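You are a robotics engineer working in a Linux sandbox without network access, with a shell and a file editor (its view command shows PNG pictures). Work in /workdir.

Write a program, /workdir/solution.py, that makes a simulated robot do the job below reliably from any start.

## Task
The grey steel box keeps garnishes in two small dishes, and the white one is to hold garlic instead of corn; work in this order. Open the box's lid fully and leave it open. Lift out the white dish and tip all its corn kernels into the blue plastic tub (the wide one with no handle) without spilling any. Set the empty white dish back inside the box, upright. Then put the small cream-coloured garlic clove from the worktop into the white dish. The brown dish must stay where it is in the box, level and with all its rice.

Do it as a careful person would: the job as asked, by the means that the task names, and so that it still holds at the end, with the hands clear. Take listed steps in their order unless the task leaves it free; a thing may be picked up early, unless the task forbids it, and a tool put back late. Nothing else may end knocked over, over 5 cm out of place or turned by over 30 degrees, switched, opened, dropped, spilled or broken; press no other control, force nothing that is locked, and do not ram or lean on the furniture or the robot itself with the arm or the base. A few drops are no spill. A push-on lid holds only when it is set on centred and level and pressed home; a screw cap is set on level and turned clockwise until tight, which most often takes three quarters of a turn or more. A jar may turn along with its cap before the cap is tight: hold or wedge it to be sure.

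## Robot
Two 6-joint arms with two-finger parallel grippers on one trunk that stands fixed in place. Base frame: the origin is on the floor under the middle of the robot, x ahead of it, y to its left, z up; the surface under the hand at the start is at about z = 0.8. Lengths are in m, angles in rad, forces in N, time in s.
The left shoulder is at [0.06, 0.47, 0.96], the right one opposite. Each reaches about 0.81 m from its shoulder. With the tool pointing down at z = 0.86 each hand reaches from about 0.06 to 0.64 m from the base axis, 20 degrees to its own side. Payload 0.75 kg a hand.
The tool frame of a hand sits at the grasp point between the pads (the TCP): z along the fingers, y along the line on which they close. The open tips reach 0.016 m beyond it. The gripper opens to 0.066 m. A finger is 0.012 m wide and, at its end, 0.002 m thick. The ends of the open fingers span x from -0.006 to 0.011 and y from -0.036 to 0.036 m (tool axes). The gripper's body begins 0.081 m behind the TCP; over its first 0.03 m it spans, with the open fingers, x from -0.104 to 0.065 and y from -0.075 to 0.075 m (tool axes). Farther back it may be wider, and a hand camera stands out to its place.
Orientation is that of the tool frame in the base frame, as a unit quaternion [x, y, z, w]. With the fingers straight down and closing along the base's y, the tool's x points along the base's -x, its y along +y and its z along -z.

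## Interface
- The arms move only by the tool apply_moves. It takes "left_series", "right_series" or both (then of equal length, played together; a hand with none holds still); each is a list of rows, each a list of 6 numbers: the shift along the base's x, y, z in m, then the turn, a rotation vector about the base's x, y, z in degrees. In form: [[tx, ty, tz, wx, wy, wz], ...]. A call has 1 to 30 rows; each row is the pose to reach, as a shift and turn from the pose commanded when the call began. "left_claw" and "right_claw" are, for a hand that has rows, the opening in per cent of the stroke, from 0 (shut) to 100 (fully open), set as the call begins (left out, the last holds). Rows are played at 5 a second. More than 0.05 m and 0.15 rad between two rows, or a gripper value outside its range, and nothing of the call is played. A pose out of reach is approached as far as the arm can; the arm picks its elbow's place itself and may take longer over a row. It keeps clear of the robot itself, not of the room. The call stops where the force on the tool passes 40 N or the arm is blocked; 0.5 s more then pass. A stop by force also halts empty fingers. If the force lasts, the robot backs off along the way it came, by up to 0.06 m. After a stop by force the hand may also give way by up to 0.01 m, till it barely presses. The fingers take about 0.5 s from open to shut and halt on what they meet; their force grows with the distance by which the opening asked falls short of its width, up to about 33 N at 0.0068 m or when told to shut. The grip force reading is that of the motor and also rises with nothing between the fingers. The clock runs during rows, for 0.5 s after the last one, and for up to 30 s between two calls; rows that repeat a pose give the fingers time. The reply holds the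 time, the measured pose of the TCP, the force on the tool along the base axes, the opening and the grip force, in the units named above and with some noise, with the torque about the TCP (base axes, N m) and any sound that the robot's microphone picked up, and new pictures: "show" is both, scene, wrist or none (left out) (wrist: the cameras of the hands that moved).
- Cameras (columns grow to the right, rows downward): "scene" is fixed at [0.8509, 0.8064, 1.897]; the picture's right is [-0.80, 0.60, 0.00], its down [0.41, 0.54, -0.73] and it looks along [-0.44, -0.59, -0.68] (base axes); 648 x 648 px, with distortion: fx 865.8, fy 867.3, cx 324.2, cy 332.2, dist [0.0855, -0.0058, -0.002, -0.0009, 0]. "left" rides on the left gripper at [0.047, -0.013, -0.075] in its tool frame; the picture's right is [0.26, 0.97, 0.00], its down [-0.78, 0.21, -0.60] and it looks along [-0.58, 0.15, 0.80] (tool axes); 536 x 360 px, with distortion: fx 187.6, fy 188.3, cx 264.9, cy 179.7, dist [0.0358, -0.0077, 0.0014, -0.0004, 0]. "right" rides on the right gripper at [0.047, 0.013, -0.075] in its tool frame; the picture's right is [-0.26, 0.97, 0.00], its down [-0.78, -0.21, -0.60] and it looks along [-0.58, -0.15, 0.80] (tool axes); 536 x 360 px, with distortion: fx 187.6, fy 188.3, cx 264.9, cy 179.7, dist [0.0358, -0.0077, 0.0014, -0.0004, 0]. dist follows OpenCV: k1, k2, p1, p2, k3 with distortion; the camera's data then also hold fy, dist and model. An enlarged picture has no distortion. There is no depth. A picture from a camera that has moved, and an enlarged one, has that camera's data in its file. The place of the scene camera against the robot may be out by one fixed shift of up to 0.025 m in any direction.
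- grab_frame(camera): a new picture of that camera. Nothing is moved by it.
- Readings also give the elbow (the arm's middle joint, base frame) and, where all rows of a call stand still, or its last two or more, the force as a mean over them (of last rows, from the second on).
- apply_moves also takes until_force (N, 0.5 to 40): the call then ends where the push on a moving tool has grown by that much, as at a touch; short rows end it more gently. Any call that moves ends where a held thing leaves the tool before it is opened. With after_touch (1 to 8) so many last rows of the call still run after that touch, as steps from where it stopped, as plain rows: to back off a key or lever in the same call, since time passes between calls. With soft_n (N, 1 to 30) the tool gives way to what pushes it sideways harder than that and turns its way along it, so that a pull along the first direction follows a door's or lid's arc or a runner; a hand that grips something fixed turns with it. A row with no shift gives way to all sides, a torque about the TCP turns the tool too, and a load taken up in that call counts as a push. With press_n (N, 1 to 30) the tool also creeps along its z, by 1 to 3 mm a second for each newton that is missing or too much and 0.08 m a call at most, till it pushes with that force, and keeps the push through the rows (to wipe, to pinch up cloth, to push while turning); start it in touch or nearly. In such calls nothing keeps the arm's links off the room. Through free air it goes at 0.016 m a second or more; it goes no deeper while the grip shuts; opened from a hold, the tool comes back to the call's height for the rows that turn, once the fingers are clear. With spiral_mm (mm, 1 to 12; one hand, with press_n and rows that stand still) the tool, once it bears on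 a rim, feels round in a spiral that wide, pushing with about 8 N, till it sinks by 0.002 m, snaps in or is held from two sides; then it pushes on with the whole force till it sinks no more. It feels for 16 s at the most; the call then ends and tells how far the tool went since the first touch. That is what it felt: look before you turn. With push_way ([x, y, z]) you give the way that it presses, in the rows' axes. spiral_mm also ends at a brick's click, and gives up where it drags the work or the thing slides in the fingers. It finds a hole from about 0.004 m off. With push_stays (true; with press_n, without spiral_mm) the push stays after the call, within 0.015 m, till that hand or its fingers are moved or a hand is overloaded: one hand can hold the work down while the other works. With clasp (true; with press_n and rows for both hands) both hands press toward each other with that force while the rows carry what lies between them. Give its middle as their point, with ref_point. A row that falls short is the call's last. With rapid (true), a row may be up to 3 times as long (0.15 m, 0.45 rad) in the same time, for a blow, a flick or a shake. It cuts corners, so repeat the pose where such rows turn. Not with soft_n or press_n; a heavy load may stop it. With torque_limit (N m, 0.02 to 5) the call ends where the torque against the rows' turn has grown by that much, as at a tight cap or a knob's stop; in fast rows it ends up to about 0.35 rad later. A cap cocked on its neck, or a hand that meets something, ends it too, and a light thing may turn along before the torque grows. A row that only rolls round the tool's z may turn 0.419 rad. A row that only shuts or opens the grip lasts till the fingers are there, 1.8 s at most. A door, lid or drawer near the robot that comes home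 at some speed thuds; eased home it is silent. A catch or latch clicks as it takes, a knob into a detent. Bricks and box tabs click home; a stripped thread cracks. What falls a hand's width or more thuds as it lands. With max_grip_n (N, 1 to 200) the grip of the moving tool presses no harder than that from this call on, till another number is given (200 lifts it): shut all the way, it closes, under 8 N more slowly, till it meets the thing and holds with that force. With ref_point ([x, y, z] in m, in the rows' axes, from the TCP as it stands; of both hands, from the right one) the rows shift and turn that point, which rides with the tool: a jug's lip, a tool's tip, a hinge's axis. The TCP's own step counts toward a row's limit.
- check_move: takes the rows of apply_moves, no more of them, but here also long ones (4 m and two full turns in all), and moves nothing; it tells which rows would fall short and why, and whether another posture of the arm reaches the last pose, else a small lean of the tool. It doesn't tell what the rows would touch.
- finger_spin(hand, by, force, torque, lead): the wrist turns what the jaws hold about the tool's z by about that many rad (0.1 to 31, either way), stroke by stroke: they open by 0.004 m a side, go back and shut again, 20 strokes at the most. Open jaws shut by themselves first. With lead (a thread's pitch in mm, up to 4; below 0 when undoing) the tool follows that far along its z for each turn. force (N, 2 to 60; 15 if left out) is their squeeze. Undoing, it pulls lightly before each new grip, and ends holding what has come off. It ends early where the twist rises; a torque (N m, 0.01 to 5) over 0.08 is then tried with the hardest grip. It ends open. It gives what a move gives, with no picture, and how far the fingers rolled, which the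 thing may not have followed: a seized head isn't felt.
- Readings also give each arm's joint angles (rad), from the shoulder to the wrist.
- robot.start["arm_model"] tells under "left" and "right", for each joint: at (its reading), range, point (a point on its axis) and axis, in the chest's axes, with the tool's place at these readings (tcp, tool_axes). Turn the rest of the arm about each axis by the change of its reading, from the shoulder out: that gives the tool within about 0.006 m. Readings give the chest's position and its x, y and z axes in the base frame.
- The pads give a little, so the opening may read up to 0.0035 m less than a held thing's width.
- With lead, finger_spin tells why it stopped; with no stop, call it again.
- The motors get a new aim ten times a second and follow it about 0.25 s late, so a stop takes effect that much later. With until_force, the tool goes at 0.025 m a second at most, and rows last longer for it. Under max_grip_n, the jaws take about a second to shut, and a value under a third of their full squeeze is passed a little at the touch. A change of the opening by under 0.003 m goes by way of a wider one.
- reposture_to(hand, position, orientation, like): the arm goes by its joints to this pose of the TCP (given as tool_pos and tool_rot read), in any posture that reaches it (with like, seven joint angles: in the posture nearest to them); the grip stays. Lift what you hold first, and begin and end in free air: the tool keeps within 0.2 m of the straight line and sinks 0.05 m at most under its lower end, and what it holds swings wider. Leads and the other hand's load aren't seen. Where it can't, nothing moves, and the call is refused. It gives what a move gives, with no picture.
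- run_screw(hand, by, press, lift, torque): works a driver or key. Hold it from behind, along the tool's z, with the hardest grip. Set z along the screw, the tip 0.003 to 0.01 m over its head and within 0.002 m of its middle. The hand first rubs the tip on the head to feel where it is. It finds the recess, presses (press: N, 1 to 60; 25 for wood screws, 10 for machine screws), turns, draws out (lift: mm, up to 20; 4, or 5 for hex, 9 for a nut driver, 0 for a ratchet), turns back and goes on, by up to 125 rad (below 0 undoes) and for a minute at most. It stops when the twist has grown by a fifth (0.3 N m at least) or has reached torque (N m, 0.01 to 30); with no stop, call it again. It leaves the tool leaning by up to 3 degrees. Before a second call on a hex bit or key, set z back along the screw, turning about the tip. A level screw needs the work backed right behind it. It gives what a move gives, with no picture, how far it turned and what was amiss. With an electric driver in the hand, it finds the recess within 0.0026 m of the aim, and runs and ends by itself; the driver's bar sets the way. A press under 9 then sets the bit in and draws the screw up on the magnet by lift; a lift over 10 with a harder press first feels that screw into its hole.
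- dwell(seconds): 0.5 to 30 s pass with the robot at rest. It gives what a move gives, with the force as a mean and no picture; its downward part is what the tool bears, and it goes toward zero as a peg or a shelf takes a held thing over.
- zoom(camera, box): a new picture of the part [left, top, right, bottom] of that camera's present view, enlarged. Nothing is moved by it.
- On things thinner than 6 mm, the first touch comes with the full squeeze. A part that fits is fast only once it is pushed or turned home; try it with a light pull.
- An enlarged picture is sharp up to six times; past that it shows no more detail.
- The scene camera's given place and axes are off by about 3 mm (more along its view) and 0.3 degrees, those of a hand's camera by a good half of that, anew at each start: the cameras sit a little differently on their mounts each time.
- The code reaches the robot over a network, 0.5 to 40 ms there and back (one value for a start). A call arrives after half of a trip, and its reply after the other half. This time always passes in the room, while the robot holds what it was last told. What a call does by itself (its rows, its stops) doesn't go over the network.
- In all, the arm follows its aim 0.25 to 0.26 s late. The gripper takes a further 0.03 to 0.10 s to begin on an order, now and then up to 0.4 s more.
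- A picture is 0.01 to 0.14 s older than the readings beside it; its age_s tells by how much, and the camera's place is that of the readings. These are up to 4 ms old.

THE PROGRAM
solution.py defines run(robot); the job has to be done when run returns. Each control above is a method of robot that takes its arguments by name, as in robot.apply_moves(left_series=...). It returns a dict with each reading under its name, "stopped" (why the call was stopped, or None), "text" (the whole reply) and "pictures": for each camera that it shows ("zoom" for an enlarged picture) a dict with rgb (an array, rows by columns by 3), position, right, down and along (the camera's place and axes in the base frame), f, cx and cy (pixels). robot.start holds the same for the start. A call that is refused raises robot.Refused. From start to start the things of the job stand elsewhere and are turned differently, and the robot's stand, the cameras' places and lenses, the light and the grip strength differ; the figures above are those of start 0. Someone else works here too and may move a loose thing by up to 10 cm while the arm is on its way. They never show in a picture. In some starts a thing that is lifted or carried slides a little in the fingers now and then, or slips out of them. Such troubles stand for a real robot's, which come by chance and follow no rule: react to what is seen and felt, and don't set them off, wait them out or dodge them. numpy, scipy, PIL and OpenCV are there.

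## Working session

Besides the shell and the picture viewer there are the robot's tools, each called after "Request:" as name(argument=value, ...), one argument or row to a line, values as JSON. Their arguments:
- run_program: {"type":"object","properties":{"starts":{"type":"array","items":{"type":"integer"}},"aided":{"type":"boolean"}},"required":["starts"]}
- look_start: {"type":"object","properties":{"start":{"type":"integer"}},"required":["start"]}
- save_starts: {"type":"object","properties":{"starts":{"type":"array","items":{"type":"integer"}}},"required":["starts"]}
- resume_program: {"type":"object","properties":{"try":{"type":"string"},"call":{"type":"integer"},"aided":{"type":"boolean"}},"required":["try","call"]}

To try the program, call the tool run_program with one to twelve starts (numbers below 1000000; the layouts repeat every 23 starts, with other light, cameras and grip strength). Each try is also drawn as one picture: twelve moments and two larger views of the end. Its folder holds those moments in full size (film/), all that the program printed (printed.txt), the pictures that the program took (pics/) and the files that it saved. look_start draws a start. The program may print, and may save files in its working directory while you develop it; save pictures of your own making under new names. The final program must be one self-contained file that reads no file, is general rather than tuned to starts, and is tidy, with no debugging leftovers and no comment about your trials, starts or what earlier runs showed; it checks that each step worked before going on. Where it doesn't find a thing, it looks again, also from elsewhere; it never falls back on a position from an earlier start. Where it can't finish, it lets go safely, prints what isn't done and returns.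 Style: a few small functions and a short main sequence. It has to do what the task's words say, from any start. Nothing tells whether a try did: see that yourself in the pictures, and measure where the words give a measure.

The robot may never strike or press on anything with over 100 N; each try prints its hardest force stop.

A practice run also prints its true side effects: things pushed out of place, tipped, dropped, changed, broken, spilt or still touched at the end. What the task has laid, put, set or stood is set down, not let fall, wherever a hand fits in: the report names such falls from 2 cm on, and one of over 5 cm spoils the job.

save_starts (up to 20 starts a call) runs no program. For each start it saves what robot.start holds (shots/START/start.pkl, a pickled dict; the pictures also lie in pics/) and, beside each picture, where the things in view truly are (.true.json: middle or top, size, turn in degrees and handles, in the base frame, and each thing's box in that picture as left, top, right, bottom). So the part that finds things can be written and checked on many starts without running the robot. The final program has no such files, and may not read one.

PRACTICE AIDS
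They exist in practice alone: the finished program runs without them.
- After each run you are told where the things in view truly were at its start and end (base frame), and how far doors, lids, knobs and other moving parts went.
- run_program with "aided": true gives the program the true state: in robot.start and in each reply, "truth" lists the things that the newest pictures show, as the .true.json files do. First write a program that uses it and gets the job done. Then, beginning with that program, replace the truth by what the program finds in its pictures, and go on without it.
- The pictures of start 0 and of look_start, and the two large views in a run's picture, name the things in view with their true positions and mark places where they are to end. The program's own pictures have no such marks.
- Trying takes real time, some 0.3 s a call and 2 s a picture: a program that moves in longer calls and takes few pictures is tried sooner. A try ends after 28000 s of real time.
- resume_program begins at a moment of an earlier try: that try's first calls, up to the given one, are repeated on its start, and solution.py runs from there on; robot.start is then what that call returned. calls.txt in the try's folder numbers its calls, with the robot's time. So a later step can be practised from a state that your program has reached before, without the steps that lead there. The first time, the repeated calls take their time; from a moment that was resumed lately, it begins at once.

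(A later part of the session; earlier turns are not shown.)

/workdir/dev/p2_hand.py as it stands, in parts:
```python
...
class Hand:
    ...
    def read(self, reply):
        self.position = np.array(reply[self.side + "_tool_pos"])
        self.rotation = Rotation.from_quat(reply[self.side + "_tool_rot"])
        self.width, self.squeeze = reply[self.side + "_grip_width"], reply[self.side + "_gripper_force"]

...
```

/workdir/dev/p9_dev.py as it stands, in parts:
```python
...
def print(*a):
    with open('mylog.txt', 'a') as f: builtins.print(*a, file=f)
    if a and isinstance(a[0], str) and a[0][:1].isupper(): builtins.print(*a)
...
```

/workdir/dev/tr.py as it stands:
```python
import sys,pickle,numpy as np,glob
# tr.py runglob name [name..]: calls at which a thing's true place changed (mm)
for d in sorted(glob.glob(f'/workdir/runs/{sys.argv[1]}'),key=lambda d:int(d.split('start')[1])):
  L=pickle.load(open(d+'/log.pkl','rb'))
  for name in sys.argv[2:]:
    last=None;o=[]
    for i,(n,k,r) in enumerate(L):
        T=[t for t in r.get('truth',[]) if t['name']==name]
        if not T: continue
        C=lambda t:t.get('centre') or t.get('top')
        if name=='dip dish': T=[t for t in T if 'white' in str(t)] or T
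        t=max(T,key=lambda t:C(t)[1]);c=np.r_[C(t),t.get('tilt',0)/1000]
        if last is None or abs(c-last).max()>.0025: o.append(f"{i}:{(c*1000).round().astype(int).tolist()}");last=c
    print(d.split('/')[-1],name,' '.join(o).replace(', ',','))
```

```bash
cd /workdir/dev; cat p2_hand.py
```

```text
# ---------------------------------------------------------------- planning

def shifted(pose, shift):
    return pose + np.r_[shift, 0, 0, 0]


def drawn_back(pose, distance):
    return shifted(pose, orientation(pose).apply([0, 0, -distance]))


def raised(pose, height):
    return shifted(pose, up(height))


def padded(pose):
    """The pose that has the middle of the fingers' pads where the given one has the TCP."""
    return shifted(pose, -orientation(pose).apply(PADS))


def in_box(box, point):
    """A point given in the box's own frame, in the base frame."""
    return box[:3] + about("z", box[3]).apply(point)


def path(poses, step):
    """The rows that lead from the first pose through the others."""
    rows = []
    for a, b in zip(poses, poses[1:]):
        count = max(norm(b[:3] - a[:3]) / step, np.abs(b[3:] - a[3:]).sum() / 8, 1)
        rows += list(np.linspace(a, b, int(np.ceil(count)) + 1)[1:])
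    return rows


def gripper(width):
    """Points on the fingers, the rail, the camera mounts and the wrist, in the tool frame."""
    rail = product((-0.03, 0, 0.03), np.linspace(-0.075, 0.075, 11), (-0.081, -0.12))
    mounts = product(np.linspace(-0.104, 0.065, 12), (-0.03, 0, 0.03), (-0.081, -0.12))
    wrist = rings((0.045, -0.16), (0.045, -0.2), (0.045, -0.24))[::3]
    return np.vstack([finger(-1, width), finger(1, width), list(rail), list(mounts), wrist])


def outside(points, low, high):
    gap = np.maximum(np.array(low) - points, points - high)
    return norm(np.maximum(gap, 0), axis=1) + np.minimum(gap.max(axis=1), 0)


def room_in_tub(pose, body, tub):
    """The least distance from the body to the wall of the tub that it reaches into."""
    points = orientation(pose).apply(body) + pose[:3] - tub[:3]
    wall = np.interp(points[:, 2], (0, TUB_HEIGHT), (TUB_FOOT_RADIUS, TUB_RADIUS)) - 0.002
    return np.maximum(wall - norm(points[:, :2], axis=1), points[:, 2] - TUB_HEIGHT).min()


def clearance(poses, body, box, vessels):
    """The least distance from the body to the open box, the things behind it, the stand and round vessels."""
    points = np.vstack([orientation(pose).apply(body) + pose[:3] for pose in poses])
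    local = about("z", -box[3]).apply(points - box[:3])
    beyond = outside(local[:, :2], -BOX_HALF, BOX_HALF)
    walls = max((np.maximum(one_side, local[:, 2] - BOX_WALL) for one_side in (beyond, -beyond - 0.003)), key=np.min)
    hook = outside(local, [-0.123, -0.055, 0.015], [-0.09, 0.015, 0.05])
    behind = outside(local, [BOX_HALF[0], -1, 0], [1, 1, 0.25])
    stand = outside(points, [-1, -1, 0], [STAND_EDGE, 1, STAND_TOP])
    rounds = [np.maximum(norm(points[:, :2] - place[:2], axis=1) - thing.shape[:, 0].max(),
                         points[:, 2] - place[2] - thing.shape[:, 2].max()) for thing, place in vessels]
    return np.min([walls, hook, behind, stand, *rounds])


# ---------------------------------------------------------------- one arm

class Hand:
    """One arm with its gripper and camera."""

    def __init__(self, robot, side):
        self.robot, self.side = robot, side
        self.shoulder = np.add(robot.start["arm_model"][side]["point"][1], robot.start["chest position"])
        self.outward = np.sign(self.shoulder[1])
        self.read(robot.start)
        self.pose, self.commanded = np.r_[self.position, 0, 0, 0], self.rotation
        self.white = None
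        self.load = None
        self.berth = None

    def read(self, reply):
        self.position = np.array(reply[self.side + "_tool_pos"])
        self.rotation = Rotation.from_quat(reply[self.side + "_tool_rot"])
        self.width, self.squeeze = reply[self.side + "_grip_width"], reply[self.side + "_gripper_force"]

    def span(self, pose):
        """The line from the shoulder to the wrist."""
        return drawn_back(pose, WRIST_TO_TCP)[:3] - self.shoulder

    def reaches(self, *poses):
        """Whether the arm can take these poses well inside its length and its wrist's ranges."""
        poses = np.array(poses)
        tool = orientation(poses.T)
        span = poses[:, :3] - tool.apply(up(WRIST_TO_TCP)) - self.shoulder
        length = norm(span, axis=1)
        if length.max() > ARM_LENGTH - 0.022 or length.min() < 0.23:
            return False
        slope = np.degrees(np.arcsin(span[:, 2] / length) - np.arccos(length / ARM_LENGTH))
        wrist = about("ZY", np.c_[bearing(span.T), 90 - slope]).inv() * tool
        twist, bend, spin = np.abs(wrist.as_euler("ZYZ", degrees=True)).T
        return twist.max() < 130 and bend.min() > 15 and bend.max() < 120 and spin.max() < 165

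    def within_reach(self, pose):
        """The pose, drawn in on the level if the arm is too short for it."""
        span = self.span(pose)
        excess = norm(span[:2]) - np.sqrt((ARM_LENGTH - 0.011) ** 2 - span[2] ** 2)
        return shifted(pose, -max(excess, 0) * direction(bearing(span)))

    def play(self, rows, **options):
        """Play rows in one call. Returns how many were done, and what stopped the rest."""
        series, turn = [], self.commanded
        for row in rows:
            wanted = (orientation(row) * turn.inv()).as_rotvec()
            turn = Rotation.from_rotvec(wanted * 0.145 / max(norm(wanted), 0.145)) * turn
            series.append([*(row - self.pose)[:3], *(turn * self.commanded.inv()).as_rotvec(degrees=True)])
        try:
            reply = self.robot.apply_moves(**{self.side + "_series": np.array(series).tolist()}, **options)
        except self.robot.Refused as refusal:
            raise Failure(f"a move was refused ({refusal})") from refusal
        self.read(reply)
        if not reply["stopped"] and "out of reach" not in reply["text"]:
            self.pose, self.commanded = rows[-1], turn
            return len(rows), None
        done = np.argmin([norm(row[:3] - self.position) + 0.2 * (orientation(row) * self.rotation.inv()).magnitude()
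                          for row in rows])
        self.pose, self.commanded = np.r_[self.position, rows[done][3:]], self.rotation
        if "left the tool" in reply["text"]:
            self.load = None
            raise Failure(f"what the {self.side} hand held slipped out")
        return done, reply["stopped"] or "out of reach"

    def claw(self, opening):
        return {} if opening is None else {self.side + "_claw": 100 * opening / FULL_OPENING}

    def move(self, *poses, step=0.03, opening=None):
        """Go through the poses. The joints' friction can pass for a touch, so it takes several stops to end it."""
        rows = [self.within_reach(row) for row in path([self.pose, *poses], step)]
        stops = 0
        while rows:
            done, trouble = self.play(rows[:22], **self.claw(opening))
            rows = rows[done:]
            if trouble:
                stops, rows = stops + 1, path([self.pose, *rows], step)
            if stops > 3:
                raise Failure(f"the {self.side} hand was held up ({trouble})")

    def glide(self, pose, way=None):
        """Come down on a line, along the fingers if no way is given, in short steps that each make up
        for the soft arm's straying. A touch ends it and is eased. Returns the height that is left."""
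        way = orientation(pose).apply(up(1)) if way is None else way
        free_lead = self.pose[:3] - self.position
        for _ in range(25):
            rest, height = (pose[:3] - self.position) @ way, self.position[2]
            if rest < 0.001:
                break
            step = min(np.clip(0.3 * rest, 0.0035, 0.012), rest)
            _, stopped = self.play([shifted(pose, self.pose[:3] - self.position - (rest - step) * way)])
            lead = self.pose[:3] - self.position
            if not stopped and (self.position[2] - height) / way[2] > 0.7 * step:
                free_lead = lead
            elif stopped or (lead - free_lead)[2] / way[2] > (1.7 if rest < 0.02 else 2.7) * step:
                self.play([np.r_[self.position + free_lead + up(0.002), pose[3:]]])
                break
        return self.position[2] - pose[2]

    def lift_off(self):
        """Creep up from a touch until the fingers are just clear of it."""
        clear = self.position + up(0.0022)
        for _ in range(8):
            self.play([shifted(self.pose, clear - self.position)])
            if self.position[2] > clear[2] - 0.0017:
                return

    def grip(self, opening, force=200):
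        self.play([self.pose] * (5 if force > 8 else 10), max_grip_n=force, **self.claw(opening))

    def hold(self, points, berth):
        """Note the held thing: points round it, as seen from the TCP at the pose where it can be set down."""
        self.load, self.berth = orientation(berth).inv().apply(points - berth[:3]), berth

    def release(self):
        self.grip(max(self.width + 0.01, 0.018))
        self.load = None
        self.move(raised(self.pose, LIFT), step=0.015)

    def set_down(self):
        self.move(raised(self.berth, CARRY), raised(self.berth, 0.08), step=0.02)
        for _ in range(2):
            if self.glide(raised(self.berth, -0.003), way=up(-1)) < 0.012:
                break
        self.release()

    def fingertips(self):
        """The height of the lowest point of the fingers."""
        return self.position[2] + self.rotation.apply(gripper(self.width))[:, 2].min()

    def travel(self, pose, opening=None):
        """Go to a pose by way of a height that clears the tub and the box."""
        ends = [np.r_[p[:2], max(p[2], TRAVEL_HEIGHT), p[3:]] for p in (self.pose, pose)]
        self.move(*ends, pose, opening=opening)

    def park(self):
        self.travel(np.array([0.3, 0.38 * self.outward, 1.1, -20 * self.outward, 0, 0]))

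    def vantage(self, point, distance):
        """The most upright pose that points the fingers at a point from a distance."""
        heading = bearing(point - self.shoulder)
        poses = [drawn_back(np.r_[point, heading, lean, heading], distance) for lean in range(0, 65, 5)]
        return next((pose for pose in poses if self.reaches(pose)), poses[-1])

    def look(self):
        picture = self.robot.grab_frame(camera=self.side)["pictures"][self.side]
        parts = [finger(-1, self.width), finger(1, self.width)] + ([] if self.load is None else [self.load])
        view = View(picture, self.position, [self.rotation.apply(p) + self.position for p in parts])
        if self.white is None:
            self.white = view.worktop_tone()
        view.tone -= self.white
        return view

    def search(self, thing, near, within, distance, views=5, allowed=None):
        """Look for a thing from above where it should be, and if need be from round about."""
        for dx, dy in ((0, 0), (-0.06, 0), (0.07, 0), (-0.03, 0.12), (-0.03, -0.12))[:views]:
            point = np.array([near[0] + dx, near[1] + dy, thing.foot + thing.shape[:, 2].max()])
            self.travel(self.vantage(point, distance))
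            if self.load is None and self.width < FULL_OPENING - 0.005:
                self.grip(FULL_OPENING)
            place = self.look().find(thing, near, within, allowed)
            if place is not None:
                return place
        raise Failure(f"{thing.name} was not found")

    def home_in(self, thing, place, offset, opening=None, distances=(0.085, 0.05, 0.028)):
        """Approach a pose that is fixed to a thing, and look for the thing again from each distance."""
        self.travel(drawn_back(shifted(offset, place[:3]), distances[0]), opening=opening)
        for distance in distances:
            if distance < distances[0]:
                self.glide(drawn_back(shifted(offset, place[:3]), distance))
            seen = self.look().find(thing, place, 3 * thing.step)
            if seen is None or norm(seen[:2] - place[:2]) > 0.035:
                raise Failure(f"{thing.name} is no longer where it was")
            place = seen
        return place
```

```bash
cd /workdir/dev; cat p3_job.py; cat p9_dev.py
```

```text
# ---------------------------------------------------------------- the lid

def on_lid(box, point, angle):
    """Where a point, given in the box's frame with the lid shut, is with the lid opened by the angle."""
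    return in_box(box, HINGE + about("y", angle).apply(point - HINGE))


def at_handle(box, angle):
    return drawn_back(np.r_[on_lid(box, HANDLE, angle), 90 + box[3], 25, 0], 0.004)


def under_lid(box, angle):
    return np.r_[on_lid(box, HINGE + [-0.14, 0.08, 0], angle), box[3] - 28, 57, 0]


def take_handle(hand, box):
    """Grip the lid's handle. Returns the box's place as this grip gives it."""
    seen = hand.search(BOX, box, 0.12, 0.22)
    seen = hand.home_in(BOX, seen, shifted(at_handle(seen, 0), -seen[:3]), distances=[0.08])
    if norm(seen[:2] - box[:2]) > 0.035:
        raise Failure("the box is no longer where it was")
    hand.move(drawn_back(at_handle(seen, 0), 0.04), opening=0.04)
    hand.glide(at_handle(seen, 0))
    hand.grip(0, force=15)
    if not 0.002 < hand.width < 0.014:
        raise Failure("the lid's handle was missed")
    return seen + np.r_[hand.position - at_handle(seen, 0)[:3], 0]


def open_lid(left, right, job):
    """The right hand raises the lid by its handle, then the left one swings it over from beneath."""
    job.box = left.search(BOX, left.search(BOX, [0.43, -0.1], 0.16, 0.24), 0.04, 0.2)
    left.park()
    box = take_handle(right, job.box)
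    arc = [at_handle(box, angle) for angle in range(0, 49, 4)]
    entry = under_lid(job.box, 30)
    right.move(*arc[1:])
    if right.width < 0.002:
        raise Failure("the lid's handle slipped out")
    left.move(shifted(entry, [-0.08, 0.06, 0.1]), shifted(entry, [-0.05, 0.02, 0.01]), opening=0)
    left.move(entry, under_lid(job.box, 36), step=0.015)
    right.grip(0.025)
    right.move(shifted(right.pose, [0.01, -0.02, 0.05]))
    right.park()
    left.move(*[under_lid(job.box, angle) for angle in np.linspace(36, 91, 16)[1:]])
    left.move(shifted(left.pose, [-0.12, 0.04, 0.04]), opening=FULL_OPENING)
    corn = left.search(CORN, in_box(job.box, [0, 0.03, 0]), (0.06, 0.11), 0.19)
    note_home(job, left.search(DISH, corn, 0.024, 0.15))


def note_home(job, dish):
    """Take the white dish's place as its own, and place the box and the brown dish by it."""
    to_middle = about("z", job.box[3]).apply([0, np.sign(job.box[1] - dish[1]) * DISH_OFF_MIDDLE, 0])
    job.home = dish
    job.box = np.r_[dish[:3] + to_middle - up(BOX_FLOOR), job.box[3]]
    job.brown_dish = dish[:3] + 2 * to_middle


# ---------------------------------------------------------------- the corn

def best_of(options, what):
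    """The entry with the highest merit among (merit, entry) pairs."""
    if not options:
        raise Failure(f"{what} is out of reach")
    return max(options, key=itemgetter(0))[1]


def plan_pinch(hand, job):
    """A pose, relative to the foot of the dish at its place, with one finger inside the rim and one outside."""
    toward = bearing(job.home[:3] - hand.shoulder)
    body = gripper(PINCH_OPENING)
    options = []
    for aside, lean, veer in product(range(-24, 20, 8), range(12, 36, 3), (-15, 0, 15, 30)):
        side, heading = 180 + hand.outward * aside, toward + hand.outward * veer
        rim = PINCH_RADIUS * direction(side) + up(DISH_HEIGHT + PINCH_ABOVE_RIM)
        pinch = np.r_[rim, heading, lean, heading + hand.outward * (90 - aside)]
        pose = shifted(pinch, job.home[:3])
        if hand.reaches(pose, raised(pose, 0.05)):
            room = clearance([pose], body, job.box, [(TUB, job.tub)])
            wall_slope = -lean * np.cos(np.radians(heading - side))
            options.append((min(room, job.pinch_room) - 0.0004 * abs(wall_slope - DISH_WALL_SLOPE), pinch))
    return best_of(options, DISH.name)


def adapted_pinches(hand, pinch, opening, job):
    """The pinch, turned and rocked to fit where the dish has fallen, as (merit, pose). The pads rock the dish along."""
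    straight = pinch[5] - pinch[3] + bearing(job.dish[:3] - hand.shoulder)
    pads = pinch[:3] + orientation(pinch).apply(PADS)
    body = gripper(opening)
    in_tub = job.dish_seen_as is DISH_IN_TUB
    for turn, rock in product(straight + np.arange(-150, 151, 15), range(-40, 41, 5)):
        heading, pitch, roll = (about("z", turn) * orientation(pinch) * about("x", rock)).as_euler("ZYZ", degrees=True)
        heading -= 360 * np.round((heading - roll - pinch[3] + pinch[5] - turn) / 360)
        offset = padded(np.r_[about("z", turn).apply(pads), heading, 180 - pitch, roll])
        pose = shifted(offset, job.dish[:3])
        if hand.reaches(pose, raised(pose, 0.05)):
            room = clearance([pose], body, job.box, [(DISH, job.brown_dish)] + ([] if in_tub else [(TUB, job.tub)]))
            room = min(room, room_in_tub(pose, body, job.tub)) if in_tub else room
            if room > -0.002:
                yield min(room, 0.008) - 0.0002 * abs(rock) - 0.00001 * abs(turn), offset


def plan_dish(left, right, job):
    """The hand for the dish, its pinch at the dish's own place, its pinch where the dish is, and its opening."""
    if norm(job.dish[:2] - job.home[:2]) < 0.009:
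        pinch = plan_pinch(left, job)
        return left, pinch, pinch, PINCH_OPENING
    opening = WIDE_PINCH if job.dish_seen_as is DISH_ON_WORKTOP else PINCH_OPENING
    options = []
    for hand, bonus in ((left, 0.005), (right, 0)):
        pinch = plan_pinch(hand, job)
        options += [(merit + bonus, (hand, pinch, offset, opening))
                    for merit, offset in adapted_pinches(hand, pinch, opening, job)]
    return best_of(options, DISH.name)


def take_dish(hand, pinch, offset, opening, job):
    """Lift the dish by its rim."""
    seen = hand.home_in(job.dish_seen_as, job.dish, offset, opening)
    if hand.glide(shifted(offset, seen[:3])) > 0.005:
        job.pinch_room += 0.005
        raise Failure("the fingers did not get down to the dish")
    hand.grip(0)
    if not THINNEST_GRIP < hand.width < 0.014:
        raise Failure("the dish's rim was missed")
    home = (job.home + seen - job.dish)[:3]
    hand.hold(DISH.shape * [1.15, 1.15, 1] + home, shifted(pinch, home))
    hand.move(raised(hand.pose, CARRY), step=0.012)


def pouring_poses(pinch, tub, heading):
    """Poses that tip the held dish about its far lip over the middle of the tub."""
    lip = orientation(pinch).inv().apply(DISH_RADIUS * direction(pinch[3]) + up(DISH_HEIGHT) - pinch[:3])
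    poses = []
    for tip, ahead, height in POUR:
        pose = np.r_[tub[:3] + ahead * direction(heading) + up(TUB_HEIGHT + height), heading, pinch[4] - tip, pinch[5]]
        poses.append(shifted(pose, -orientation(pose).apply(lip)))
    return poses


def plan_pour(hand, pinch, job):
    """The direction in which the dish is tipped with the most room."""
    straight = pinch[5] + bearing(job.tub[:3] - hand.shoulder)
    body = gripper(0.004)
    options = []
    for heading in straight + np.arange(-160, 161, 5):
        poses = pouring_poses(pinch, job.tub, heading)
        if hand.reaches(*poses):
            way = path([hand.pose, poses[0]], 0.02)[::2]
            room = min(clearance(path(poses, 0.03), body, job.box, [(TUB, job.tub)]),
                       clearance(way, np.vstack([body, hand.load]), job.box, [(TUB, job.tub)]))
            options.append((min(room, 0.025) - 0.00005 * abs(heading - hand.pose[3]), heading))
    return best_of(options, TUB.name)


def tub_stays(hand, job):
    """Look at the tub again, and tell whether it still stands where it did."""
    seen = hand.look().find(TUB, job.tub, 0.12)
    if seen is None:
        raise Failure("the tub is no longer where it was")
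    moved, job.tub = norm(seen[:2] - job.tub[:2]), seen
    return moved < 0.02


def pour(hand, pinch, job):
    for _ in range(4):
        heading = plan_pour(hand, pinch, job)
        hand.move(pouring_poses(pinch, job.tub, heading)[0], step=0.02)
        if tub_stays(hand, job):
            break
    else:
        raise Failure("the tub does not stand still")
    *tipping, tipped = pouring_poses(pinch, job.tub, heading)
    hand.move(*tipping, step=0.02)
    hand.move(*[tipped + [0, 0, 0, 0, swing, 0] for swing in (0, 6, 0, 6, 0, 0, 0)], step=0.005)
    hand.move(*tipping[::-1])


def find_dish(hand, job):
    """Find the white dish in the box or, should it have fallen, in the tub or on the worktop."""
    def in_the_open(spot):
        return np.any(np.abs(spot[:2] - job.box[:2]) > BOX_HALF + 0.03) and norm(spot[:2] - job.tub[:2]) > 0.08

    places = [(DISH, job.home, 0.048, None), (DISH_IN_TUB, job.tub, 0.012, None),
              (DISH_ON_WORKTOP, (job.home + job.tub) / 2 - [0.04, 0, 0, 0], (0.132, 0.18), in_the_open)]
    for views, (thing, near, within, allowed) in product((1, 5), places):
        with suppress(Failure):
            job.dish, job.dish_seen_as = hand.search(thing, near, within, 0.15, views, allowed), thing
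            return
    raise Failure("the white dish was not found")


def holds_corn(hand, job):
    """Find the white dish, see that it stands upright, and tell whether there is corn in it."""
    find_dish(hand, job)
    if job.dish[2] < DISH.foot - 0.016:
        raise Failure("the white dish lies upside down")
    return hand.look().yellow_area(job.dish) > 15e-6


def empty_dish(left, right, job):
    """The left hand pours. The right one only puts back a dish that has fallen where the left one has no room."""
    job.tub = left.search(TUB, [0.4, 0.22], 0.2, 0.22)
    full = holds_corn(left, job)
    hand, pinch, offset, opening = plan_dish(left, right, job)
    if hand is right:
        left.park()
    take_dish(hand, pinch, offset, opening, job)
    if full and hand is left:
        pour(hand, pinch, job)
    hand.set_down()
    if hand is right:
        right.park()
    if holds_corn(left, job) or job.dish_seen_as is not DISH:
        raise Failure("the white dish is not back in the box and empty")


# ---------------------------------------------------------------- the garlic

def reach_options(hand, point, opening, box, vessels):
    """Poses with the fingers' pads at a point, as (merit, pose): roomy, upright and with level fingertips."""
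    toward = bearing(point - hand.shoulder)
    body = gripper(opening)
    options = []
    for lean, veer, spin in product((0, 10, 20, 30, 40), range(-60, 90, 30), range(-120, 150, 30)):
        pose = padded(np.r_[point, toward + veer, lean, veer + spin])
        if (lean or not veer) and hand.reaches(pose, raised(pose, 0.05)):
            slant = abs(orientation(pose).apply([0, 1, 0])[2])
            room = clearance([pose], body, box, vessels)
            stretch = max(norm(hand.span(pose)) - 0.55, 0)
            merit = min(room, 0.016) - 0.0002 * lean - 0.03 * slant - 0.3 * stretch - 0.00001 * abs(spin)
            options.append((merit, pose))
    return options


def plan_garlic(hands, garlic, job):
    """The hand that best takes the garlic and brings it into the dish, and its two poses relative to them."""
    vessels = [(TUB, job.tub), (DISH, job.brown_dish), (DISH, job.dish)]
    options = []
    for hand in hands:
        picks = reach_options(hand, garlic[:3] + up(GARLIC_MIDDLE), GARLIC_OPENING, job.box, vessels)
        drops = reach_options(hand, job.dish[:3] + up(DISH_BOTTOM + GARLIC_MIDDLE), 0.026, job.box, vessels[:2])
        if picks and drops:
            (pick_merit, pick), (drop_merit, drop) = (max(found, key=itemgetter(0)) for found in (picks, drops))
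            plan = hand, shifted(pick, -garlic[:3]), shifted(drop, -job.dish[:3])
            options.append((2 * pick_merit + drop_merit, plan))
    return best_of(options, GARLIC.name)


def take_garlic(hand, garlic, pick):
    """Feel for the worktop with the garlic between the open fingers, see that it lies right, and lift it."""
    thing = GARLIC
    for _ in range(4):
        garlic = hand.home_in(thing, garlic, pick, GARLIC_OPENING)
        hand.glide(raised(shifted(pick, garlic[:3]), -0.01), way=up(-1))
        thing = GARLIC._replace(foot=np.clip(hand.fingertips(), WORKTOP - 0.006, WORKTOP + 0.006))
        hand.lift_off()
        garlic = hand.look().find(thing, garlic, 0.018)
        if garlic is None:
            raise Failure("the garlic is no longer where it was")
        astray = hand.rotation.inv().apply(garlic[:3] + up(GARLIC_MIDDLE) - hand.position) - PADS
        if abs(astray[0]) < 0.004 and abs(astray[1]) < 0.007 and hand.fingertips() < thing.foot + 0.0045:
            break
        hand.move(raised(hand.pose, LIFT))
    else:
        raise Failure("the fingers did not get round the garlic")
    hand.grip(0, force=7)
    if not 0.008 < hand.width < 0.026:
        raise Failure("the garlic was missed")
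    hand.hold(GARLIC.shape + garlic[:3], np.r_[hand.position, pick[3:]])
    hand.move(raised(hand.pose, LIFT), step=0.015)


def garlic_in_dish(hand, job):
    job.dish = hand.search(DISH, job.dish, 0.036, 0.15)
    return hand.look().find(GARLIC._replace(foot=job.dish[2] + DISH_BOTTOM), job.dish, 0.024) is not None


def add_garlic(left, right, job):
    def in_the_open(spot):
        return all(norm(spot[:2] - place[:2]) > radius
                   for place, radius in ((job.tub, 0.055), (job.dish, 0.04), (job.brown_dish, 0.045)))

    if garlic_in_dish(left, job):
        return
    garlic = left.search(GARLIC, [0.34, 0.05], (0.13, 0.33), 0.25, allowed=in_the_open)
    hand, pick, drop = plan_garlic((left, right), garlic, job)
    if hand is right:
        left.park()
    garlic = hand.search(GARLIC, garlic, 0.03, 0.15, allowed=in_the_open)
    take_garlic(hand, garlic, pick)
    job.dish = hand.home_in(DISH, job.dish, drop, distances=(0.085, 0.042))
    for _ in range(2):
        if hand.glide(shifted(drop, job.dish[:3])) < 0.01:
            break
    hand.release()
    if not garlic_in_dish(hand, job):
        raise Failure("the garlic is not in the white dish")


# ---------------------------------------------------------------- the job

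def withdraw(*hands):
    for hand in hands:
        with suppress(Failure):
            if hand.load is not None:
                hand.set_down()
        with suppress(Failure):
            if hand.squeeze > 3 and THINNEST_GRIP < hand.width < 0.05:
                hand.grip(max(hand.width + 0.012, 0.02))
            hand.load = None
            hand.park()


def run(robot):
    hands = Hand(robot, "left"), Hand(robot, "right")
    job = SimpleNamespace(pinch_room=0.011)
    steps = [(open_lid, "open the lid"), (empty_dish, "empty the white dish into the tub"),
             (add_garlic, "put the garlic into the white dish")]
    withdraw(*hands)
    for number, (step, _) in enumerate(steps):
        for _ in range(TRIES):
            try:
                step(*hands, job)
                break
            except Failure as failure:
                print(f"Trouble: {failure}")
                withdraw(*hands)
        else:
            print("Not done:", "; ".join(name for _, name in steps[number:]))
            return
    withdraw(*hands)


# ================= dev wrapper
import pickle, builtins, traceback
np.set_printoptions(precision=4, suppress=True, linewidth=200)
def print(*a):
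    with open('mylog.txt', 'a') as f: builtins.print(*a, file=f)
    if a and isinstance(a[0], str) and a[0][:1].isupper(): builtins.print(*a)
class Rec:
    def __init__(s, robot):
        s.r = robot; s.log = [('start', {}, robot.start)]; s.start = robot.start; s.Refused = robot.Refused
    def __getattr__(s, n):
        def f(**k):
            rep = getattr(s.r, n)(**k); s.log.append((n, k, rep)); _S['n'] = len(s.log)-1; _S['rep'] = rep; return rep
        return f
    def save(s):
        out = []
        for n, k, rep in s.log:
            rep = dict(rep); rep['pictures'] = {c: {a: b for a, b in p.items() if a != 'rgb'} for c, p in (rep.get('pictures') or {}).items()}
            out.append((n, k, rep))
        pickle.dump(out, open('log.pkl', 'wb')); pickle.dump(_S['finds'], open('finds.pkl', 'wb'))
_S = {'n': 0, 'finds': []}
_run, _move, _find, _look = run, Hand.move, View.find, Hand.look
def _m(s, *p, **k):
    try: return _move(s, *p, **k)
    finally:
        r = _S['rep']
        print(_S['n'], s.side[0], 't%.0f' % r['t'], 'to', np.round(p[-1][:3], 4), np.round(p[-1][3:]), 'err', ((s.position-p[-1][:3])*1000).round(1), 'F', np.round(r[s.side+'_ft_force']), 'w', s.width, r['stopped'] or '', 'REACH '+r['text'].split('out of reach')[1][:150] if 'out of reach' in r['text'] else '')
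def _l(s):
    v = _look(s); v.n = _S['n']; v.white = s.white; v.side = s.side; v.truth = _S['rep'].get('truth'); v.last = None
    v.im = (np.exp(v.tone+s.white)-4).clip(0, 255).astype(np.uint8); v.im[~v.free] //= 2
    cv2.imwrite('v%03d.jpg' % v.n, v.im[:240, :, ::-1]); return v
def _f(v, thing, near, within, *a, **k):
    v.last = None; r = _find(v, thing, near, within, *a, **k)
    if v.last: cv2.polylines(v.im, [cv2.convexHull(np.int32(np.clip(v.pixels(v.last[2]), -3000, 3000)*16))], True, (0, 255, 0) if r is not None else (255, 0, 0), 1, cv2.LINE_AA, 4)
    cv2.imwrite('v%03d.jpg' % v.n, v.im[:240, :, ::-1])
    nm = {'the box': 'cash box', 'the tub': 'plastic tub', 'the garlic': 'garlic clove'}.get(thing.name, 'dip dish')
    T = [np.r_[t['centre'][:2], t['foot_top_z'][0]] for t in (v.truth or []) if t['name'] == nm and 'centre' in t]
    e = None if r is None or not T else (min((r[:3]-t for t in T), key=norm)*1000).round(1)
    print('  see', v.n, v.side[0], thing.name, r, 'vs truth', e, v.last and np.round([v.last[0], *(v.last[1] or (0,0))], 2).tolist())
    _S['finds'].append(dict(n=v.n, thing=thing.name, near=near, within=within, r=r, white=v.white, free=np.packbits(v.free), tcp=v.tcp, side=v.side))
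    return r
_fit, _con = View.fit, View.contrast
def _ft(v, *a):
    r = _fit(v, *a); v.pts = r[1]; return r
def _c(v, total, points):
    m = _con(v, total, points)
    if points is getattr(v, 'pts', None): v.last = (0, m, points)
    return m
View.fit, View.contrast = _ft, _c
_best, _ya = best_of, View.yellow_area
def best_of(options, what):
    if options: m = max(options, key=lambda o: o[0]); print('best', what, round(m[0]*1000, 1), [m[1][0].side]+[np.round(x, 3) for x in m[1][1:]] if isinstance(m[1], tuple) else np.round(m[1], 3))
    return _best(options, what)
def _y(v, d):
    a = _ya(v, d); print('yellow', round(a*1e6)); return a
View.yellow_area = _y
_glide, _grip, _play = Hand.glide, Hand.grip, Hand.play
def _p(s, rows, **k):
    p0 = s.pose[:3]-s.position
    r = _play(s, rows, **k); _S.setdefault('steps', []).append(((s.position-rows[-1][:3]+p0)*1000).round().astype(int).tolist())
    if r[1]: print('Stop', _S['n'], r[1][:62]) if 0 else print('stop', _S['n'], r[1][:70])
    return r
def _g(s, pose, **k):
    _S['steps'] = []; r = _glide(s, pose, **k)
    print(_S['n'], s.side[0], 'glide', np.round(pose[:3], 4), 'err', ((s.position-pose[:3])*1000).round(1), 'w', s.width, str(_S['steps']).replace(' ', '').replace('],[', ' ')); return r
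def _gr(s, o, **k):
    p = s.position; _grip(s, o, **k); print(_S['n'], s.side[0], 'grip', round(o, 3), 'w', s.width, 'moved', ((s.position-p)*1000).round(1))
Hand.glide, Hand.grip, Hand.play = _g, _gr, _p
_lift = Hand.lift_off
def _lo(s):
    p, n = s.position, _S['n']; _lift(s); print(_S['n'], s.side[0], 'lift_off', _S['n']-n, ((s.position-p)*1000).round(1))
Hand.lift_off = _lo
np.set_printoptions(legacy="1.25")
Hand.move, View.find, Hand.look = _m, _f, _l
_RESUME = None
def run(robot):
    robot = Rec(robot)
    if _RESUME:
        global open_lid
        robot.start = dict(robot.start, arm_model={s: {'point': [0, [.06, y, 0]]} for s, y in (('left', .47), ('right', -.47))})
        robot.start['chest position'] = [0, 0, .96]
        _S['rep'] = robot.start
        def open_lid(left, right, job):
            job.box = np.array([0, -1, 0, _RESUME[3]]); note_home(job, np.array(_RESUME))
        _init = Hand.__init__
        def init(s, robot, side):
            _init(s, robot, side); h, p, r = s.rotation.as_euler('ZYZ', degrees=True)
            if side == 'left' and p < 175 and abs(r-40) > 90: h, p, r = h+180, 360-p, (r+360) % 360-180
            h -= 360*np.round((h-r+60)/360); s.pose = np.r_[s.position, h, 180-p, r]
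        Hand.__init__ = init
        if len(_RESUME) > 4:
            h = Hand(robot, 'left'); h.move(h.pose + _RESUME[4]); del _RESUME[4:]
            robot.start = dict(robot.start, **{k: v for k, v in _S['rep'].items() if k.startswith('left')})
    try: _run(robot)
    except Exception: builtins.print(traceback.format_exc()[-700:])
    finally: robot.save()
```

```bash
cd /workdir; cat runs/035_start124/mylog.txt | cut -c1-230 | sed -n '/yellow/,$p' | head -90; cd dev; python tr.py '035_start124' 'plastic tub' 'dip dish'
```

```text
yellow 2233
best the white dish 7.3 [ -0.04    0.006   0.033 -69.005  18.     28.995]
38 l t74 to [0.3741 0.0055 0.9254] [-69.  18.  29.] err [-1.7  1.8 -7.5] F [  8. -12.   3.] w 0.0212  
  see 39 l the white dish [ 0.4257 -0.0165  0.8124  0.4375] vs truth [-1.3  3.5  8.4] [0.0, -0.19, -0.96]
45 l glide [0.3801 0.0036 0.893 ] err [1.1 0.4 0.1] w 0.0212 [[-1,0,7 1,-1,6 0,1,0 0,1,-2 -1,3,-3 1,0,-1]]
  see 46 l the white dish [ 0.426  -0.0158  0.8129  1.366 ] vs truth [-1.   4.2  8.9] [0.0, -0.14, -0.95]
51 l glide [ 0.3828 -0.0021  0.8725] err [ 0.1 -0.2 -0. ] w 0.0212 [[0,0,2 0,0,-2 -1,1,-1 -1,0,-1 0,0,0]]
  see 52 l the white dish [ 0.4262 -0.0154  0.8123  0.5352] vs truth [-0.8  4.6  8.3] [0.0, -0.23, -1.04]
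59 l glide [ 0.3861 -0.0097  0.8453] err [-1.1  1.2 -1.3] w 0.0212 [[0,0,1 1,-1,1 1,-1,1 1,-1,2 1,-1,0 0,0,0 -1,1,-1]]
60 l grip 0 w 0.0035 moved [-0.2 -0.8 -0.2]
61 l t94 to [ 0.3857 -0.0138  0.9719] [-69.  18.  29.] err [ -2.1   4.1 -31.3] F [ -1.   2. -10.] w 0.0023  
best the tub 13.0 -167.237
62 l t97 to [0.3521 0.2407 0.9584] [-167.    3.   29.] err [-0.6  0.2 -6.8] F [ 13. -11.  -0.] w 0.0018  
  see 63 l the tub [ 0.3645  0.2729  0.7956 -3.6367] vs truth [-5.5 -5.1 -4.4] [0.0, 0.72, 0.01]
best the tub 13.1 -158.948
64 l t100 to [0.3508 0.3056 0.9545] [-159.    3.   29.] err [ 0.4 -0.5 -4.3] F [15. -9.  1.] w 0.0018  
  see 65 l the tub [ 0.3776  0.3319  0.7965 -1.4075] vs truth [-3.4 -5.1 -3.5] [0.0, 0.72, 0.01]
best the tub 20.0 -119.527
66 l t103 to [0.3463 0.3484 0.9554] [-120.    3.   29.] err [-0.   1.4 -3. ] F [13. -5. -2.] w 0.0018  
  see 67 l the tub [0.3822 0.3953 0.7973 3.4249] vs truth [-6.8 -3.7 -2.7] [0.0, 0.71, 0.01]
best the tub 23.6 -119.083
68 l t105 to [0.3507 0.4116 0.9562] [-119.    3.   29.] err [ 0.1  1.3 -1.7] F [14. -3. -2.] w 0.0018  
  see 69 l the tub [0.3874 0.4518 0.7975 1.1537] vs truth [-3.6 -4.2 -2.5] [0.0, 0.71, 0.01]
Trouble: the tub does not stand still
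71 l t113 to [ 0.3827 -0.0107  0.9255] [-69.  18.  29.] err [-0.7  4.3  1.8] F [ 3. -3.  5.] w 0.0015  
83 l glide [ 0.3827 -0.0107  0.8425] err [-1.1 -1.8  7.8] w 0.002 [[0,2,-2 1,0,2 0,0,0 0,1,1 0,0,0 0,-1,2 0,-2,1 -1,-1,1 -1,-2,3 -1,-3,2 -2,-3,1 5,8,-7]]
84 l grip 0.018 w 0.0183 moved [-0.5  2.2 -5.2]
85 l t125 to [ 0.3824 -0.0148  0.9305] [-69.  18.  29.] err [ -1.7   5.7 -27.9] F [ 1.  1. -9.] w 0.0183  
86 l t129 to [0.3  0.38 1.1 ] [-20.   0.   0.] err [ 2.6 -1.2  0.3] F [11. -5.  5.] w 0.0183  
87 r t130 to [ 0.3  -0.38  1.1 ] [20.  0.  0.] err [-1.6 -3.   5.8] F [ 0.  1. -0.] w 0.0249  
88 l t132 to [0.4  0.22 1.11] [-36.   0. -36.] err [ 0.8  2.6 -0.1] F [-16.  12. -13.] w 0.0183  
89 l grip 0.066 w 0.0656 moved [ 0.5 -0.4  0.5]
  see 90 l the tub [0.3657 0.4483 0.7908 5.3716] vs truth [-25.3  -7.7  -9.2] [0.0, 0.71, 0.01]
91 l t138 to [0.3974 0.0058 0.9779] [-54.  15. -54.] err [-1.6  7.7 -1.9] F [-14.  21.  -5.] w 0.0656  
  see 92 l the white dish [ 0.4223 -0.0226  0.8129  0.3327] vs truth [-2.7 -4.6  8.9] [0.0, -0.14, -0.93]
yellow 2284
best the white dish 7.3 [ -0.04    0.006   0.033 -69.005  18.     28.995]
94 l t144 to [0.3728 0.0076 0.9267] [-69.  18.  29.] err [-0.6  4.  -9.9] F [ 11. -14.   3.] w 0.0203  
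  see 95 l the white dish [ 0.4244 -0.0147  0.8124 -1.0308] vs truth [-0.6  3.3  8.4] [0.0, -0.18, -0.95]
102 l glide [0.3787 0.0054 0.8929] err [-0.2  1.7 -2.5] w 0.0203 [[-3,0,7 0,0,3 2,-2,2 0,0,-1 1,1,1 1,1,-1 0,2,-3]]
  see 103 l the white dish [ 0.425  -0.0134  0.8126 -0.6778] vs truth [-0.   4.6  8.6] [0.0, -0.24, -1.02]
109 l glide [0.3817 0.0003 0.8723] err [ 0.4 -0.1 -1.3] w 0.0203 [[-2,1,-1 0,-1,0 0,-1,1 1,-1,2 1,-2,2 0,0,-1]]
  see 110 l the white dish [ 0.4252 -0.0136  0.8126  1.5874] vs truth [0.2 4.4 8.6] [0.0, -0.26, -1.05]
115 l glide [ 0.3851 -0.0079  0.8456] err [ 0.1  0.5 -0.5] w 0.0203 [[-2,2,-2 -1,0,-1 0,0,0 0,0,0 0,0,-1]]
116 l grip 0 w 0.0028 moved [ 0.5 -1.8  1.2]
117 l t164 to [ 0.3876 -0.0148  0.9782] [-69.  18.  29.] err [ -0.8   3.7 -40. ] F [  9. -13.   5.] w 0.0002 stopped in row 11 (left hand): the held thing left the tool; the commanded pose is now the measured one 
Trouble: what the left hand held slipped out
118 l t168 to [0.3  0.38 1.1 ] [-20.   0.   0.] err [ 2.9 -2.7  5.1] F [ 8. -5.  0.] w 0.0002  
119 r t170 to [ 0.3  -0.38  1.1 ] [20.  0.  0.] err [-1.8 -3.   6.3] F [ 1.  0. -1.] w 0.0249  
120 l t172 to [0.4  0.22 1.11] [-36.   0. -36.] err [1.2 0.9 6.6] F [-15.  13. -15.] w 0.0002  
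121 l grip 0.066 w 0.0661 moved [ 0.8 -0.7  0.1]
  see 122 l the tub [0.3664 0.449  0.7908 5.0316] vs truth [-24.6  -7.   -9.2] [0.0, 0.71, 0.01]
123 l t178 to [0.3974 0.0058 0.9779] [-54.  15. -54.] err [1.1 5.4 2.2] F [-10.  16.  -3.] w 0.0661  
  see 124 l the white dish [ 0.3915 -0.019   0.8123  3.1679] vs truth [ -5.5 -11.    8.3] [0.0, -0.2, -0.9]
yellow 2054
best the white dish 7.3 [ -0.04    0.006   0.033 -69.005  18.     28.995]
best the white dish 6.8 [ -0.039  -0.011   0.033  65.977  12.    -40.023]
best the white dish 9.1 ['left', array([ -0.04 ,   0.006,   0.033, -69.005,  18.   ,  28.995]), array([ -0.007,  -0.037,   0.033, -33.525,  16.78 , -20.576]), 0.021]
126 l t182 to [ 0.3638 -0.0429  0.9267] [-34.  17. -21.] err [0.2 0.4 8.2] F [ 3. -4.  6.] w 0.0208  
  see 127 l the white dish [ 0.3889 -0.0104  0.8074  2.1076] vs truth [-8.1 -2.4  3.4] [0.0, -0.23, -1.03]
130 l glide [ 0.3697 -0.0399  0.8883] err [-4.   2.7 34.2] w 0.0208 [[-2,0,-20 -2,0,14 2,1,-7]]
  see 131 l the white dish [ 0.3891 -0.0095  0.8078  2.84  ] vs truth [-7.9 -1.5  3.8] [0.0, -0.21, -1.02]
139 l glide [ 0.3752 -0.0425  0.8677] err [ 0.2 -0.7  0.1] w 0.0208 [[0,-1,1 0,-2,12 -1,-1,1 0,1,0 -1,1,-2 -1,2,-5 0,0,0 0,-1,0]]
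  see 140 l the white dish [ 0.389  -0.009   0.8077  5.6819] vs truth [-8.  -1.   3.7] [0.0, -0.1, -0.87]
145 l glide [ 0.3818 -0.0464  0.8408] err [-2.2  3.8 -0.4] w 0.0208 [[0,-1,4 1,-1,1 0,-1,0 1,1,-1 -1,3,-5]]
146 l grip 0 w 0.0048 moved [ 3.3 -0.3  2.6]
147 l t202 to [ 0.3833 -0.0465  0.9671] [-34.  17. -21.] err [0.4 2.3 1.5] F [-17.  31.  -9.] w 0.0029  
best the tub 20.3 -99.938
149 l t208 to [0.3313 0.4541 0.9497] [-100.    3.   29.] err [ 1.1 -3.5  5. ] F [15. -2. -2.] w 0.0029  
  see 150 l the tub [0.3917 0.4586 0.801  5.4707] vs truth [0.7 2.6 1. ] [0.0, 0.75, 0.01]
best the tub 22.7 -97.991
151 l t210 to [0.3565 0.4625 0.9599] [-98.   3.  29.] err [-4.8 -2.5  7.9] F [-13.  -2.  -6.] w 0.0029  
  see 152 l the tub [0.3931 0.4559 0.8005 9.0871] vs truth [ 2.1 -0.1  0.5] [0.0, 0.76, 0.01]
153 l t214 to [0.3583 0.4627 0.9716] [-98. -60.  29.] err [ 1.6 -1.4 10.8] F [2. 0. 4.] w 0.0029  
154 l t218 to [0.352  0.4179 0.9563] [ -98. -104.   29.] err [-1.   0.   9.7] F [-8.  6.  5.] w 0.0028  
155 l t221 to [0.3579 0.4597 0.9594] [-98.   3.  29.] err [-3.8 -0.5  3.9] F [-2. -1. -4.] w 0.0028  
157 l t228 to [ 0.3776 -0.01    0.9201] [-69.  18.  29.] err [0.8 1.  9. ] F [ 3. -4.  6.] w 0.0028  
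169 l glide [ 0.3776 -0.01    0.8371] err [ 0.4 -0.3  9.2] w 0.0028 [[0,0,-1 -1,0,0 0,0,0 0,0,1 0,0,-1 0,0,0 0,-1,0 0,-1,2 0,-1,3 0,-1,1 0,-1,2 -1,6,-8]]
170 l grip 0.018 w 0.0179 moved [-0.1  0.8 -2.5]
171 l t240 to [ 0.3794 -0.0111  0.9237] [-69.  18.  29.] err [ -3.1   3.1 -23.1] F [-1.  2. -9.] w 0.0179  
172 l t244 to [0.3974 0.0058 0.9779] [-54.  15. -54.] err [-2.  -0.9  4.1] F [-17.  23.  -8.] w 0.0179  
173 l grip 0.066 w 0.0659 moved [ 1.9 -0.1 -0.1]
  see 174 l the white dish [ 0.4115 -0.0193  0.8096  5.5878] vs truth [-6.5 -3.3  5.6] [0.0, -0.02, -0.88]
yellow 0
176 l t248 to [0.3963 0.0019 0.9807] [-54.  10. -54.] err [1.6 0.8 3.7] F [-18.  27. -10.] w 0.0659  
  see 177 l the white dish [ 0.4107 -0.0207  0.8093  5.8703] vs truth [-7.3 -4.7  5.3] [0.0, 0.03, -0.81]
  see 178 l the garlic None vs truth None None
179 l t250 to [0.3279 0.0681 1.0625] [-56.   5. -56.] err [ 5.7 -5.6 -9.1] F [ 15. -23.   7.] w 0.0659  
  see 180 l the garlic [ 0.268   0.0539  0.8    -0.8273] vs truth [-15.  -24.1  -0. ] [0.0, 0.36, 0.02]
best the garlic 41.4 ['right', array([ 0.   ,  0.   ,  0.016, 38.346, 10.   ,  0.   ]), array([ 0.   ,  0.   ,  0.022, 52.032, 10.   ,  0.   ])]
035_start124 plastic tub 0:[367,228,845,0] 62:[370,278,845,0] 64:[381,337,845,0] 66:[389,399,845,0] 68:[391,456,845,0]
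035_start124 dip dish 30:[427,-20,819,0] 60:[425,-15,819,0] 61:[424,-14,902,10] 62:[348,216,906,24] 64:[350,278,906,22] 66:[366,329,907,24] 68:[369,392,910,24] 70:[420,-12,928,13] 71:[422,-14,885,13] 72:[422,-17,870,13] 73:[423,-19,860,13] 74:[422,-18,849,13] 75:[421,-18,837,13] 76:[421,-19,826,13] 77:[423,-20,822,9] 78:[425,-20,821,6] 82:[425,-20,823,12] 84:[428,-19,819,0] 85:[425,-18,819,0] 117:[397,-8,819,0] 146:[396,-5,820,3] 147:[396,-9,936,16] 148:[374,369,924,22] 149:[361,436,923,23] 151:[382,446,937,23] 153:[407,473,971,85] 154:[401,428,974,128] 155:[384,446,932,24] 156:[415,30,943,9] 157:[420,-13,901,7] 158:[419,-14,888,7] 159:[418,-13,876,7] 160:[418,-14,864,7] 161:[418,-15,853,7] 162:[418,-15,840,7] 163:[417,-15,831,7] 164:[418,-15,824,7] 165:[418,-16,821,6] 168:[418,-17,820,2] 234:[415,-17,819,0]
```

```bash
cd /workdir/dev; cat tr.py; cat k3.py; cat > k9.py <<'E'
import pickle,glob,sys,numpy as np,re
np.set_printoptions(precision=3,suppress=True,linewidth=200)
for pat in sys.argv[1:]:
  for d in sorted(glob.glob('../runs/%s*'%pat)):
    try: log=pickle.load(open(d+'/log.pkl','rb'))
    except Exception as e: continue
    txt=open(d+'/mylog.txt').read().split('\n')
    out=[]
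    for i,l in enumerate(txt):
        if l.startswith('best the tub'):
            for m in txt[i+1:i+3]:
                if re.match(r'\d+ l t',m):
                    n=int(m.split()[0]); 
                    def get(n,name):
                        for k in range(n,0,-1):
                            T=[t for t in (log[k][2].get('truth') or []) if t['name']==name and 'centre' in t]
                            if name=='dip dish': T=sorted(T,key=lambda t:-t['centre'][2])
                            if T: return T[0]
                    pm=[int(x.split()[0]) for x in txt[:i] if re.match(r'\d+ l t',x)][-1]
                    a,b=get(pm,'dip dish'),get(n,'dip dish'); t0,t1=get(pm,'plastic tub'),get(n,'plastic tub')
                    out.append('lift z%.0f low%.0f | pose0 z%.0f low%.0f tcp-dish %.0f tub moved %.0f'%(a['centre'][2]*1e3,a['foot_top_z'][0]*1e3,b['centre'][2]*1e3,b['foot_top_z'][0]*1e3,(log[n][2]['left_tool_pos'][2]-b['centre'][2])*1e3,np.linalg.norm(np.subtract(t0['centre'],t1['centre']))*1e3))
                    break
    print(d[8:],' ;; '.join(out[:2]))
E
python k9.py 016 029 035
```

```text
import sys,pickle,numpy as np,glob
# tr.py runglob name [name..]: calls at which a thing's true place changed (mm)
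for d in sorted(glob.glob(f'/workdir/runs/{sys.argv[1]}'),key=lambda d:int(d.split('start')[1])):
  L=pickle.load(open(d+'/log.pkl','rb'))
  for name in sys.argv[2:]:
    last=None;o=[]
    for i,(n,k,r) in enumerate(L):
        T=[t for t in r.get('truth',[]) if t['name']==name]
        if not T: continue
        C=lambda t:t.get('centre') or t.get('top')
        if name=='dip dish': T=[t for t in T if 'white' in str(t)] or T
        t=max(T,key=lambda t:C(t)[1]);c=np.r_[C(t),t.get('tilt',0)/1000]
        if last is None or abs(c-last).max()>.0025: o.append(f"{i}:{(c*1000).round().astype(int).tolist()}");last=c
    print(d.split('/')[-1],name,' '.join(o).replace(', ',','))
import pickle,numpy as np,sys
L=pickle.load(open('/workdir/runs/'+sys.argv[1]+'/log.pkl','rb'));s_=sys.argv[2]
np.set_printoptions(precision=3,suppress=True,linewidth=200)
for j in range(int(sys.argv[3]),int(sys.argv[4])+1):
    n,k,r=L[j]
    if n=='apply_moves' and s_+'_series' in k:
        s=np.array(k[s_+'_series'])
        print(j,len(s),(s[-1][:3]*1000).round(1),r['t'],r[s_+'_tool_pos'],r[s_+'_grip_width'],r[s_+'_gripper_force'],r[s_+'_ft_force'],(r['stopped'] or '')[:30])
016_start100 lift z909 low886 | pose0 z936 low907 tcp-dish 39 tub moved 0
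016_start101 lift z913 low891 | pose0 z930 low895 tcp-dish 37 tub moved 0
016_start102 lift z917 low901 | pose0 z921 low891 tcp-dish 38 tub moved 0
016_start103 lift z912 low887 | pose0 z933 low897 tcp-dish 31 tub moved 0
016_start104 lift z911 low891 | pose0 z924 low896 tcp-dish 28 tub moved 0
016_start105 lift z912 low892 | pose0 z924 low894 tcp-dish 30 tub moved 0
016_start106 lift z915 low895 | pose0 z937 low909 tcp-dish 28 tub moved 0
016_start107 lift z910 low890 | pose0 z923 low891 tcp-dish 32 tub moved 0
016_start108 lift z930 low911 | pose0 z922 low887 tcp-dish 34 tub moved 0
016_start109 lift z910 low886 | pose0 z946 low909 tcp-dish 30 tub moved 0
016_start110 lift z911 low887 | pose0 z940 low910 tcp-dish 31 tub moved 0
016_start111 lift z915 low892 | pose0 z943 low909 tcp-dish 31 tub moved 0
029_start112 lift z920 low898 | pose0 z925 low897 tcp-dish 26 tub moved 0
029_start113 
029_start114 lift z918 low897 | pose0 z925 low893 tcp-dish 30 tub moved 0
029_start115 lift z918 low893 | pose0 z914 low883 tcp-dish 30 tub moved 0
029_start116 lift z911 low885 | pose0 z923 low889 tcp-dish 32 tub moved 0
029_start117 lift z911 low890 | pose0 z910 low882 tcp-dish 31 tub moved 0
029_start118 lift z912 low887 | pose0 z911 low877 tcp-dish 29 tub moved 0
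029_start119 lift z918 low892 | pose0 z916 low880 tcp-dish 32 tub moved 0
029_start120 lift z912 low886 | pose0 z919 low882 tcp-dish 29 tub moved 0
029_start121 lift z912 low888 | pose0 z914 low875 tcp-dish 32 tub moved 0
029_start122 lift z915 low890 | pose0 z921 low890 tcp-dish 30 tub moved 0
029_start123 lift z922 low898 | pose0 z914 low885 tcp-dish 37 tub moved 0
035_start124 lift z902 low878 | pose0 z906 low870 tcp-dish 46 tub moved 50 ;; lift z906 low870 | pose0 z906 low872 tcp-dish 44 tub moved 60
035_start125 lift z916 low899 | pose0 z912 low884 tcp-dish 34 tub moved 0
035_start126 lift z913 low888 | pose0 z918 low882 tcp-dish 36 tub moved 0
035_start127 
035_start128 lift z913 low886 | pose0 z912 low876 tcp-dish 33 tub moved 0
035_start129 lift z914 low892 | pose0 z925 low895 tcp-dish 30 tub moved 0
035_start130 lift z912 low891 | pose0 z911 low881 tcp-dish 27 tub moved 0
035_start131 lift z819 low804 | pose0 z819 low804 tcp-dish 128 tub moved 0 ;; lift z917 low898 | pose0 z923 low891 tcp-dish 31 tub moved 0
035_start132 lift z895 low862 | pose0 z925 low889 tcp-dish 37 tub moved 0
035_start136 lift z913 low893 | pose0 z921 low892 tcp-dish 26 tub moved 0
035_start137 lift z916 low895 | pose0 z927 low894 tcp-dish 30 tub moved 0
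035_start145 lift z911 low887 | pose0 z924 low893 tcp-dish 28 tub moved 0
```

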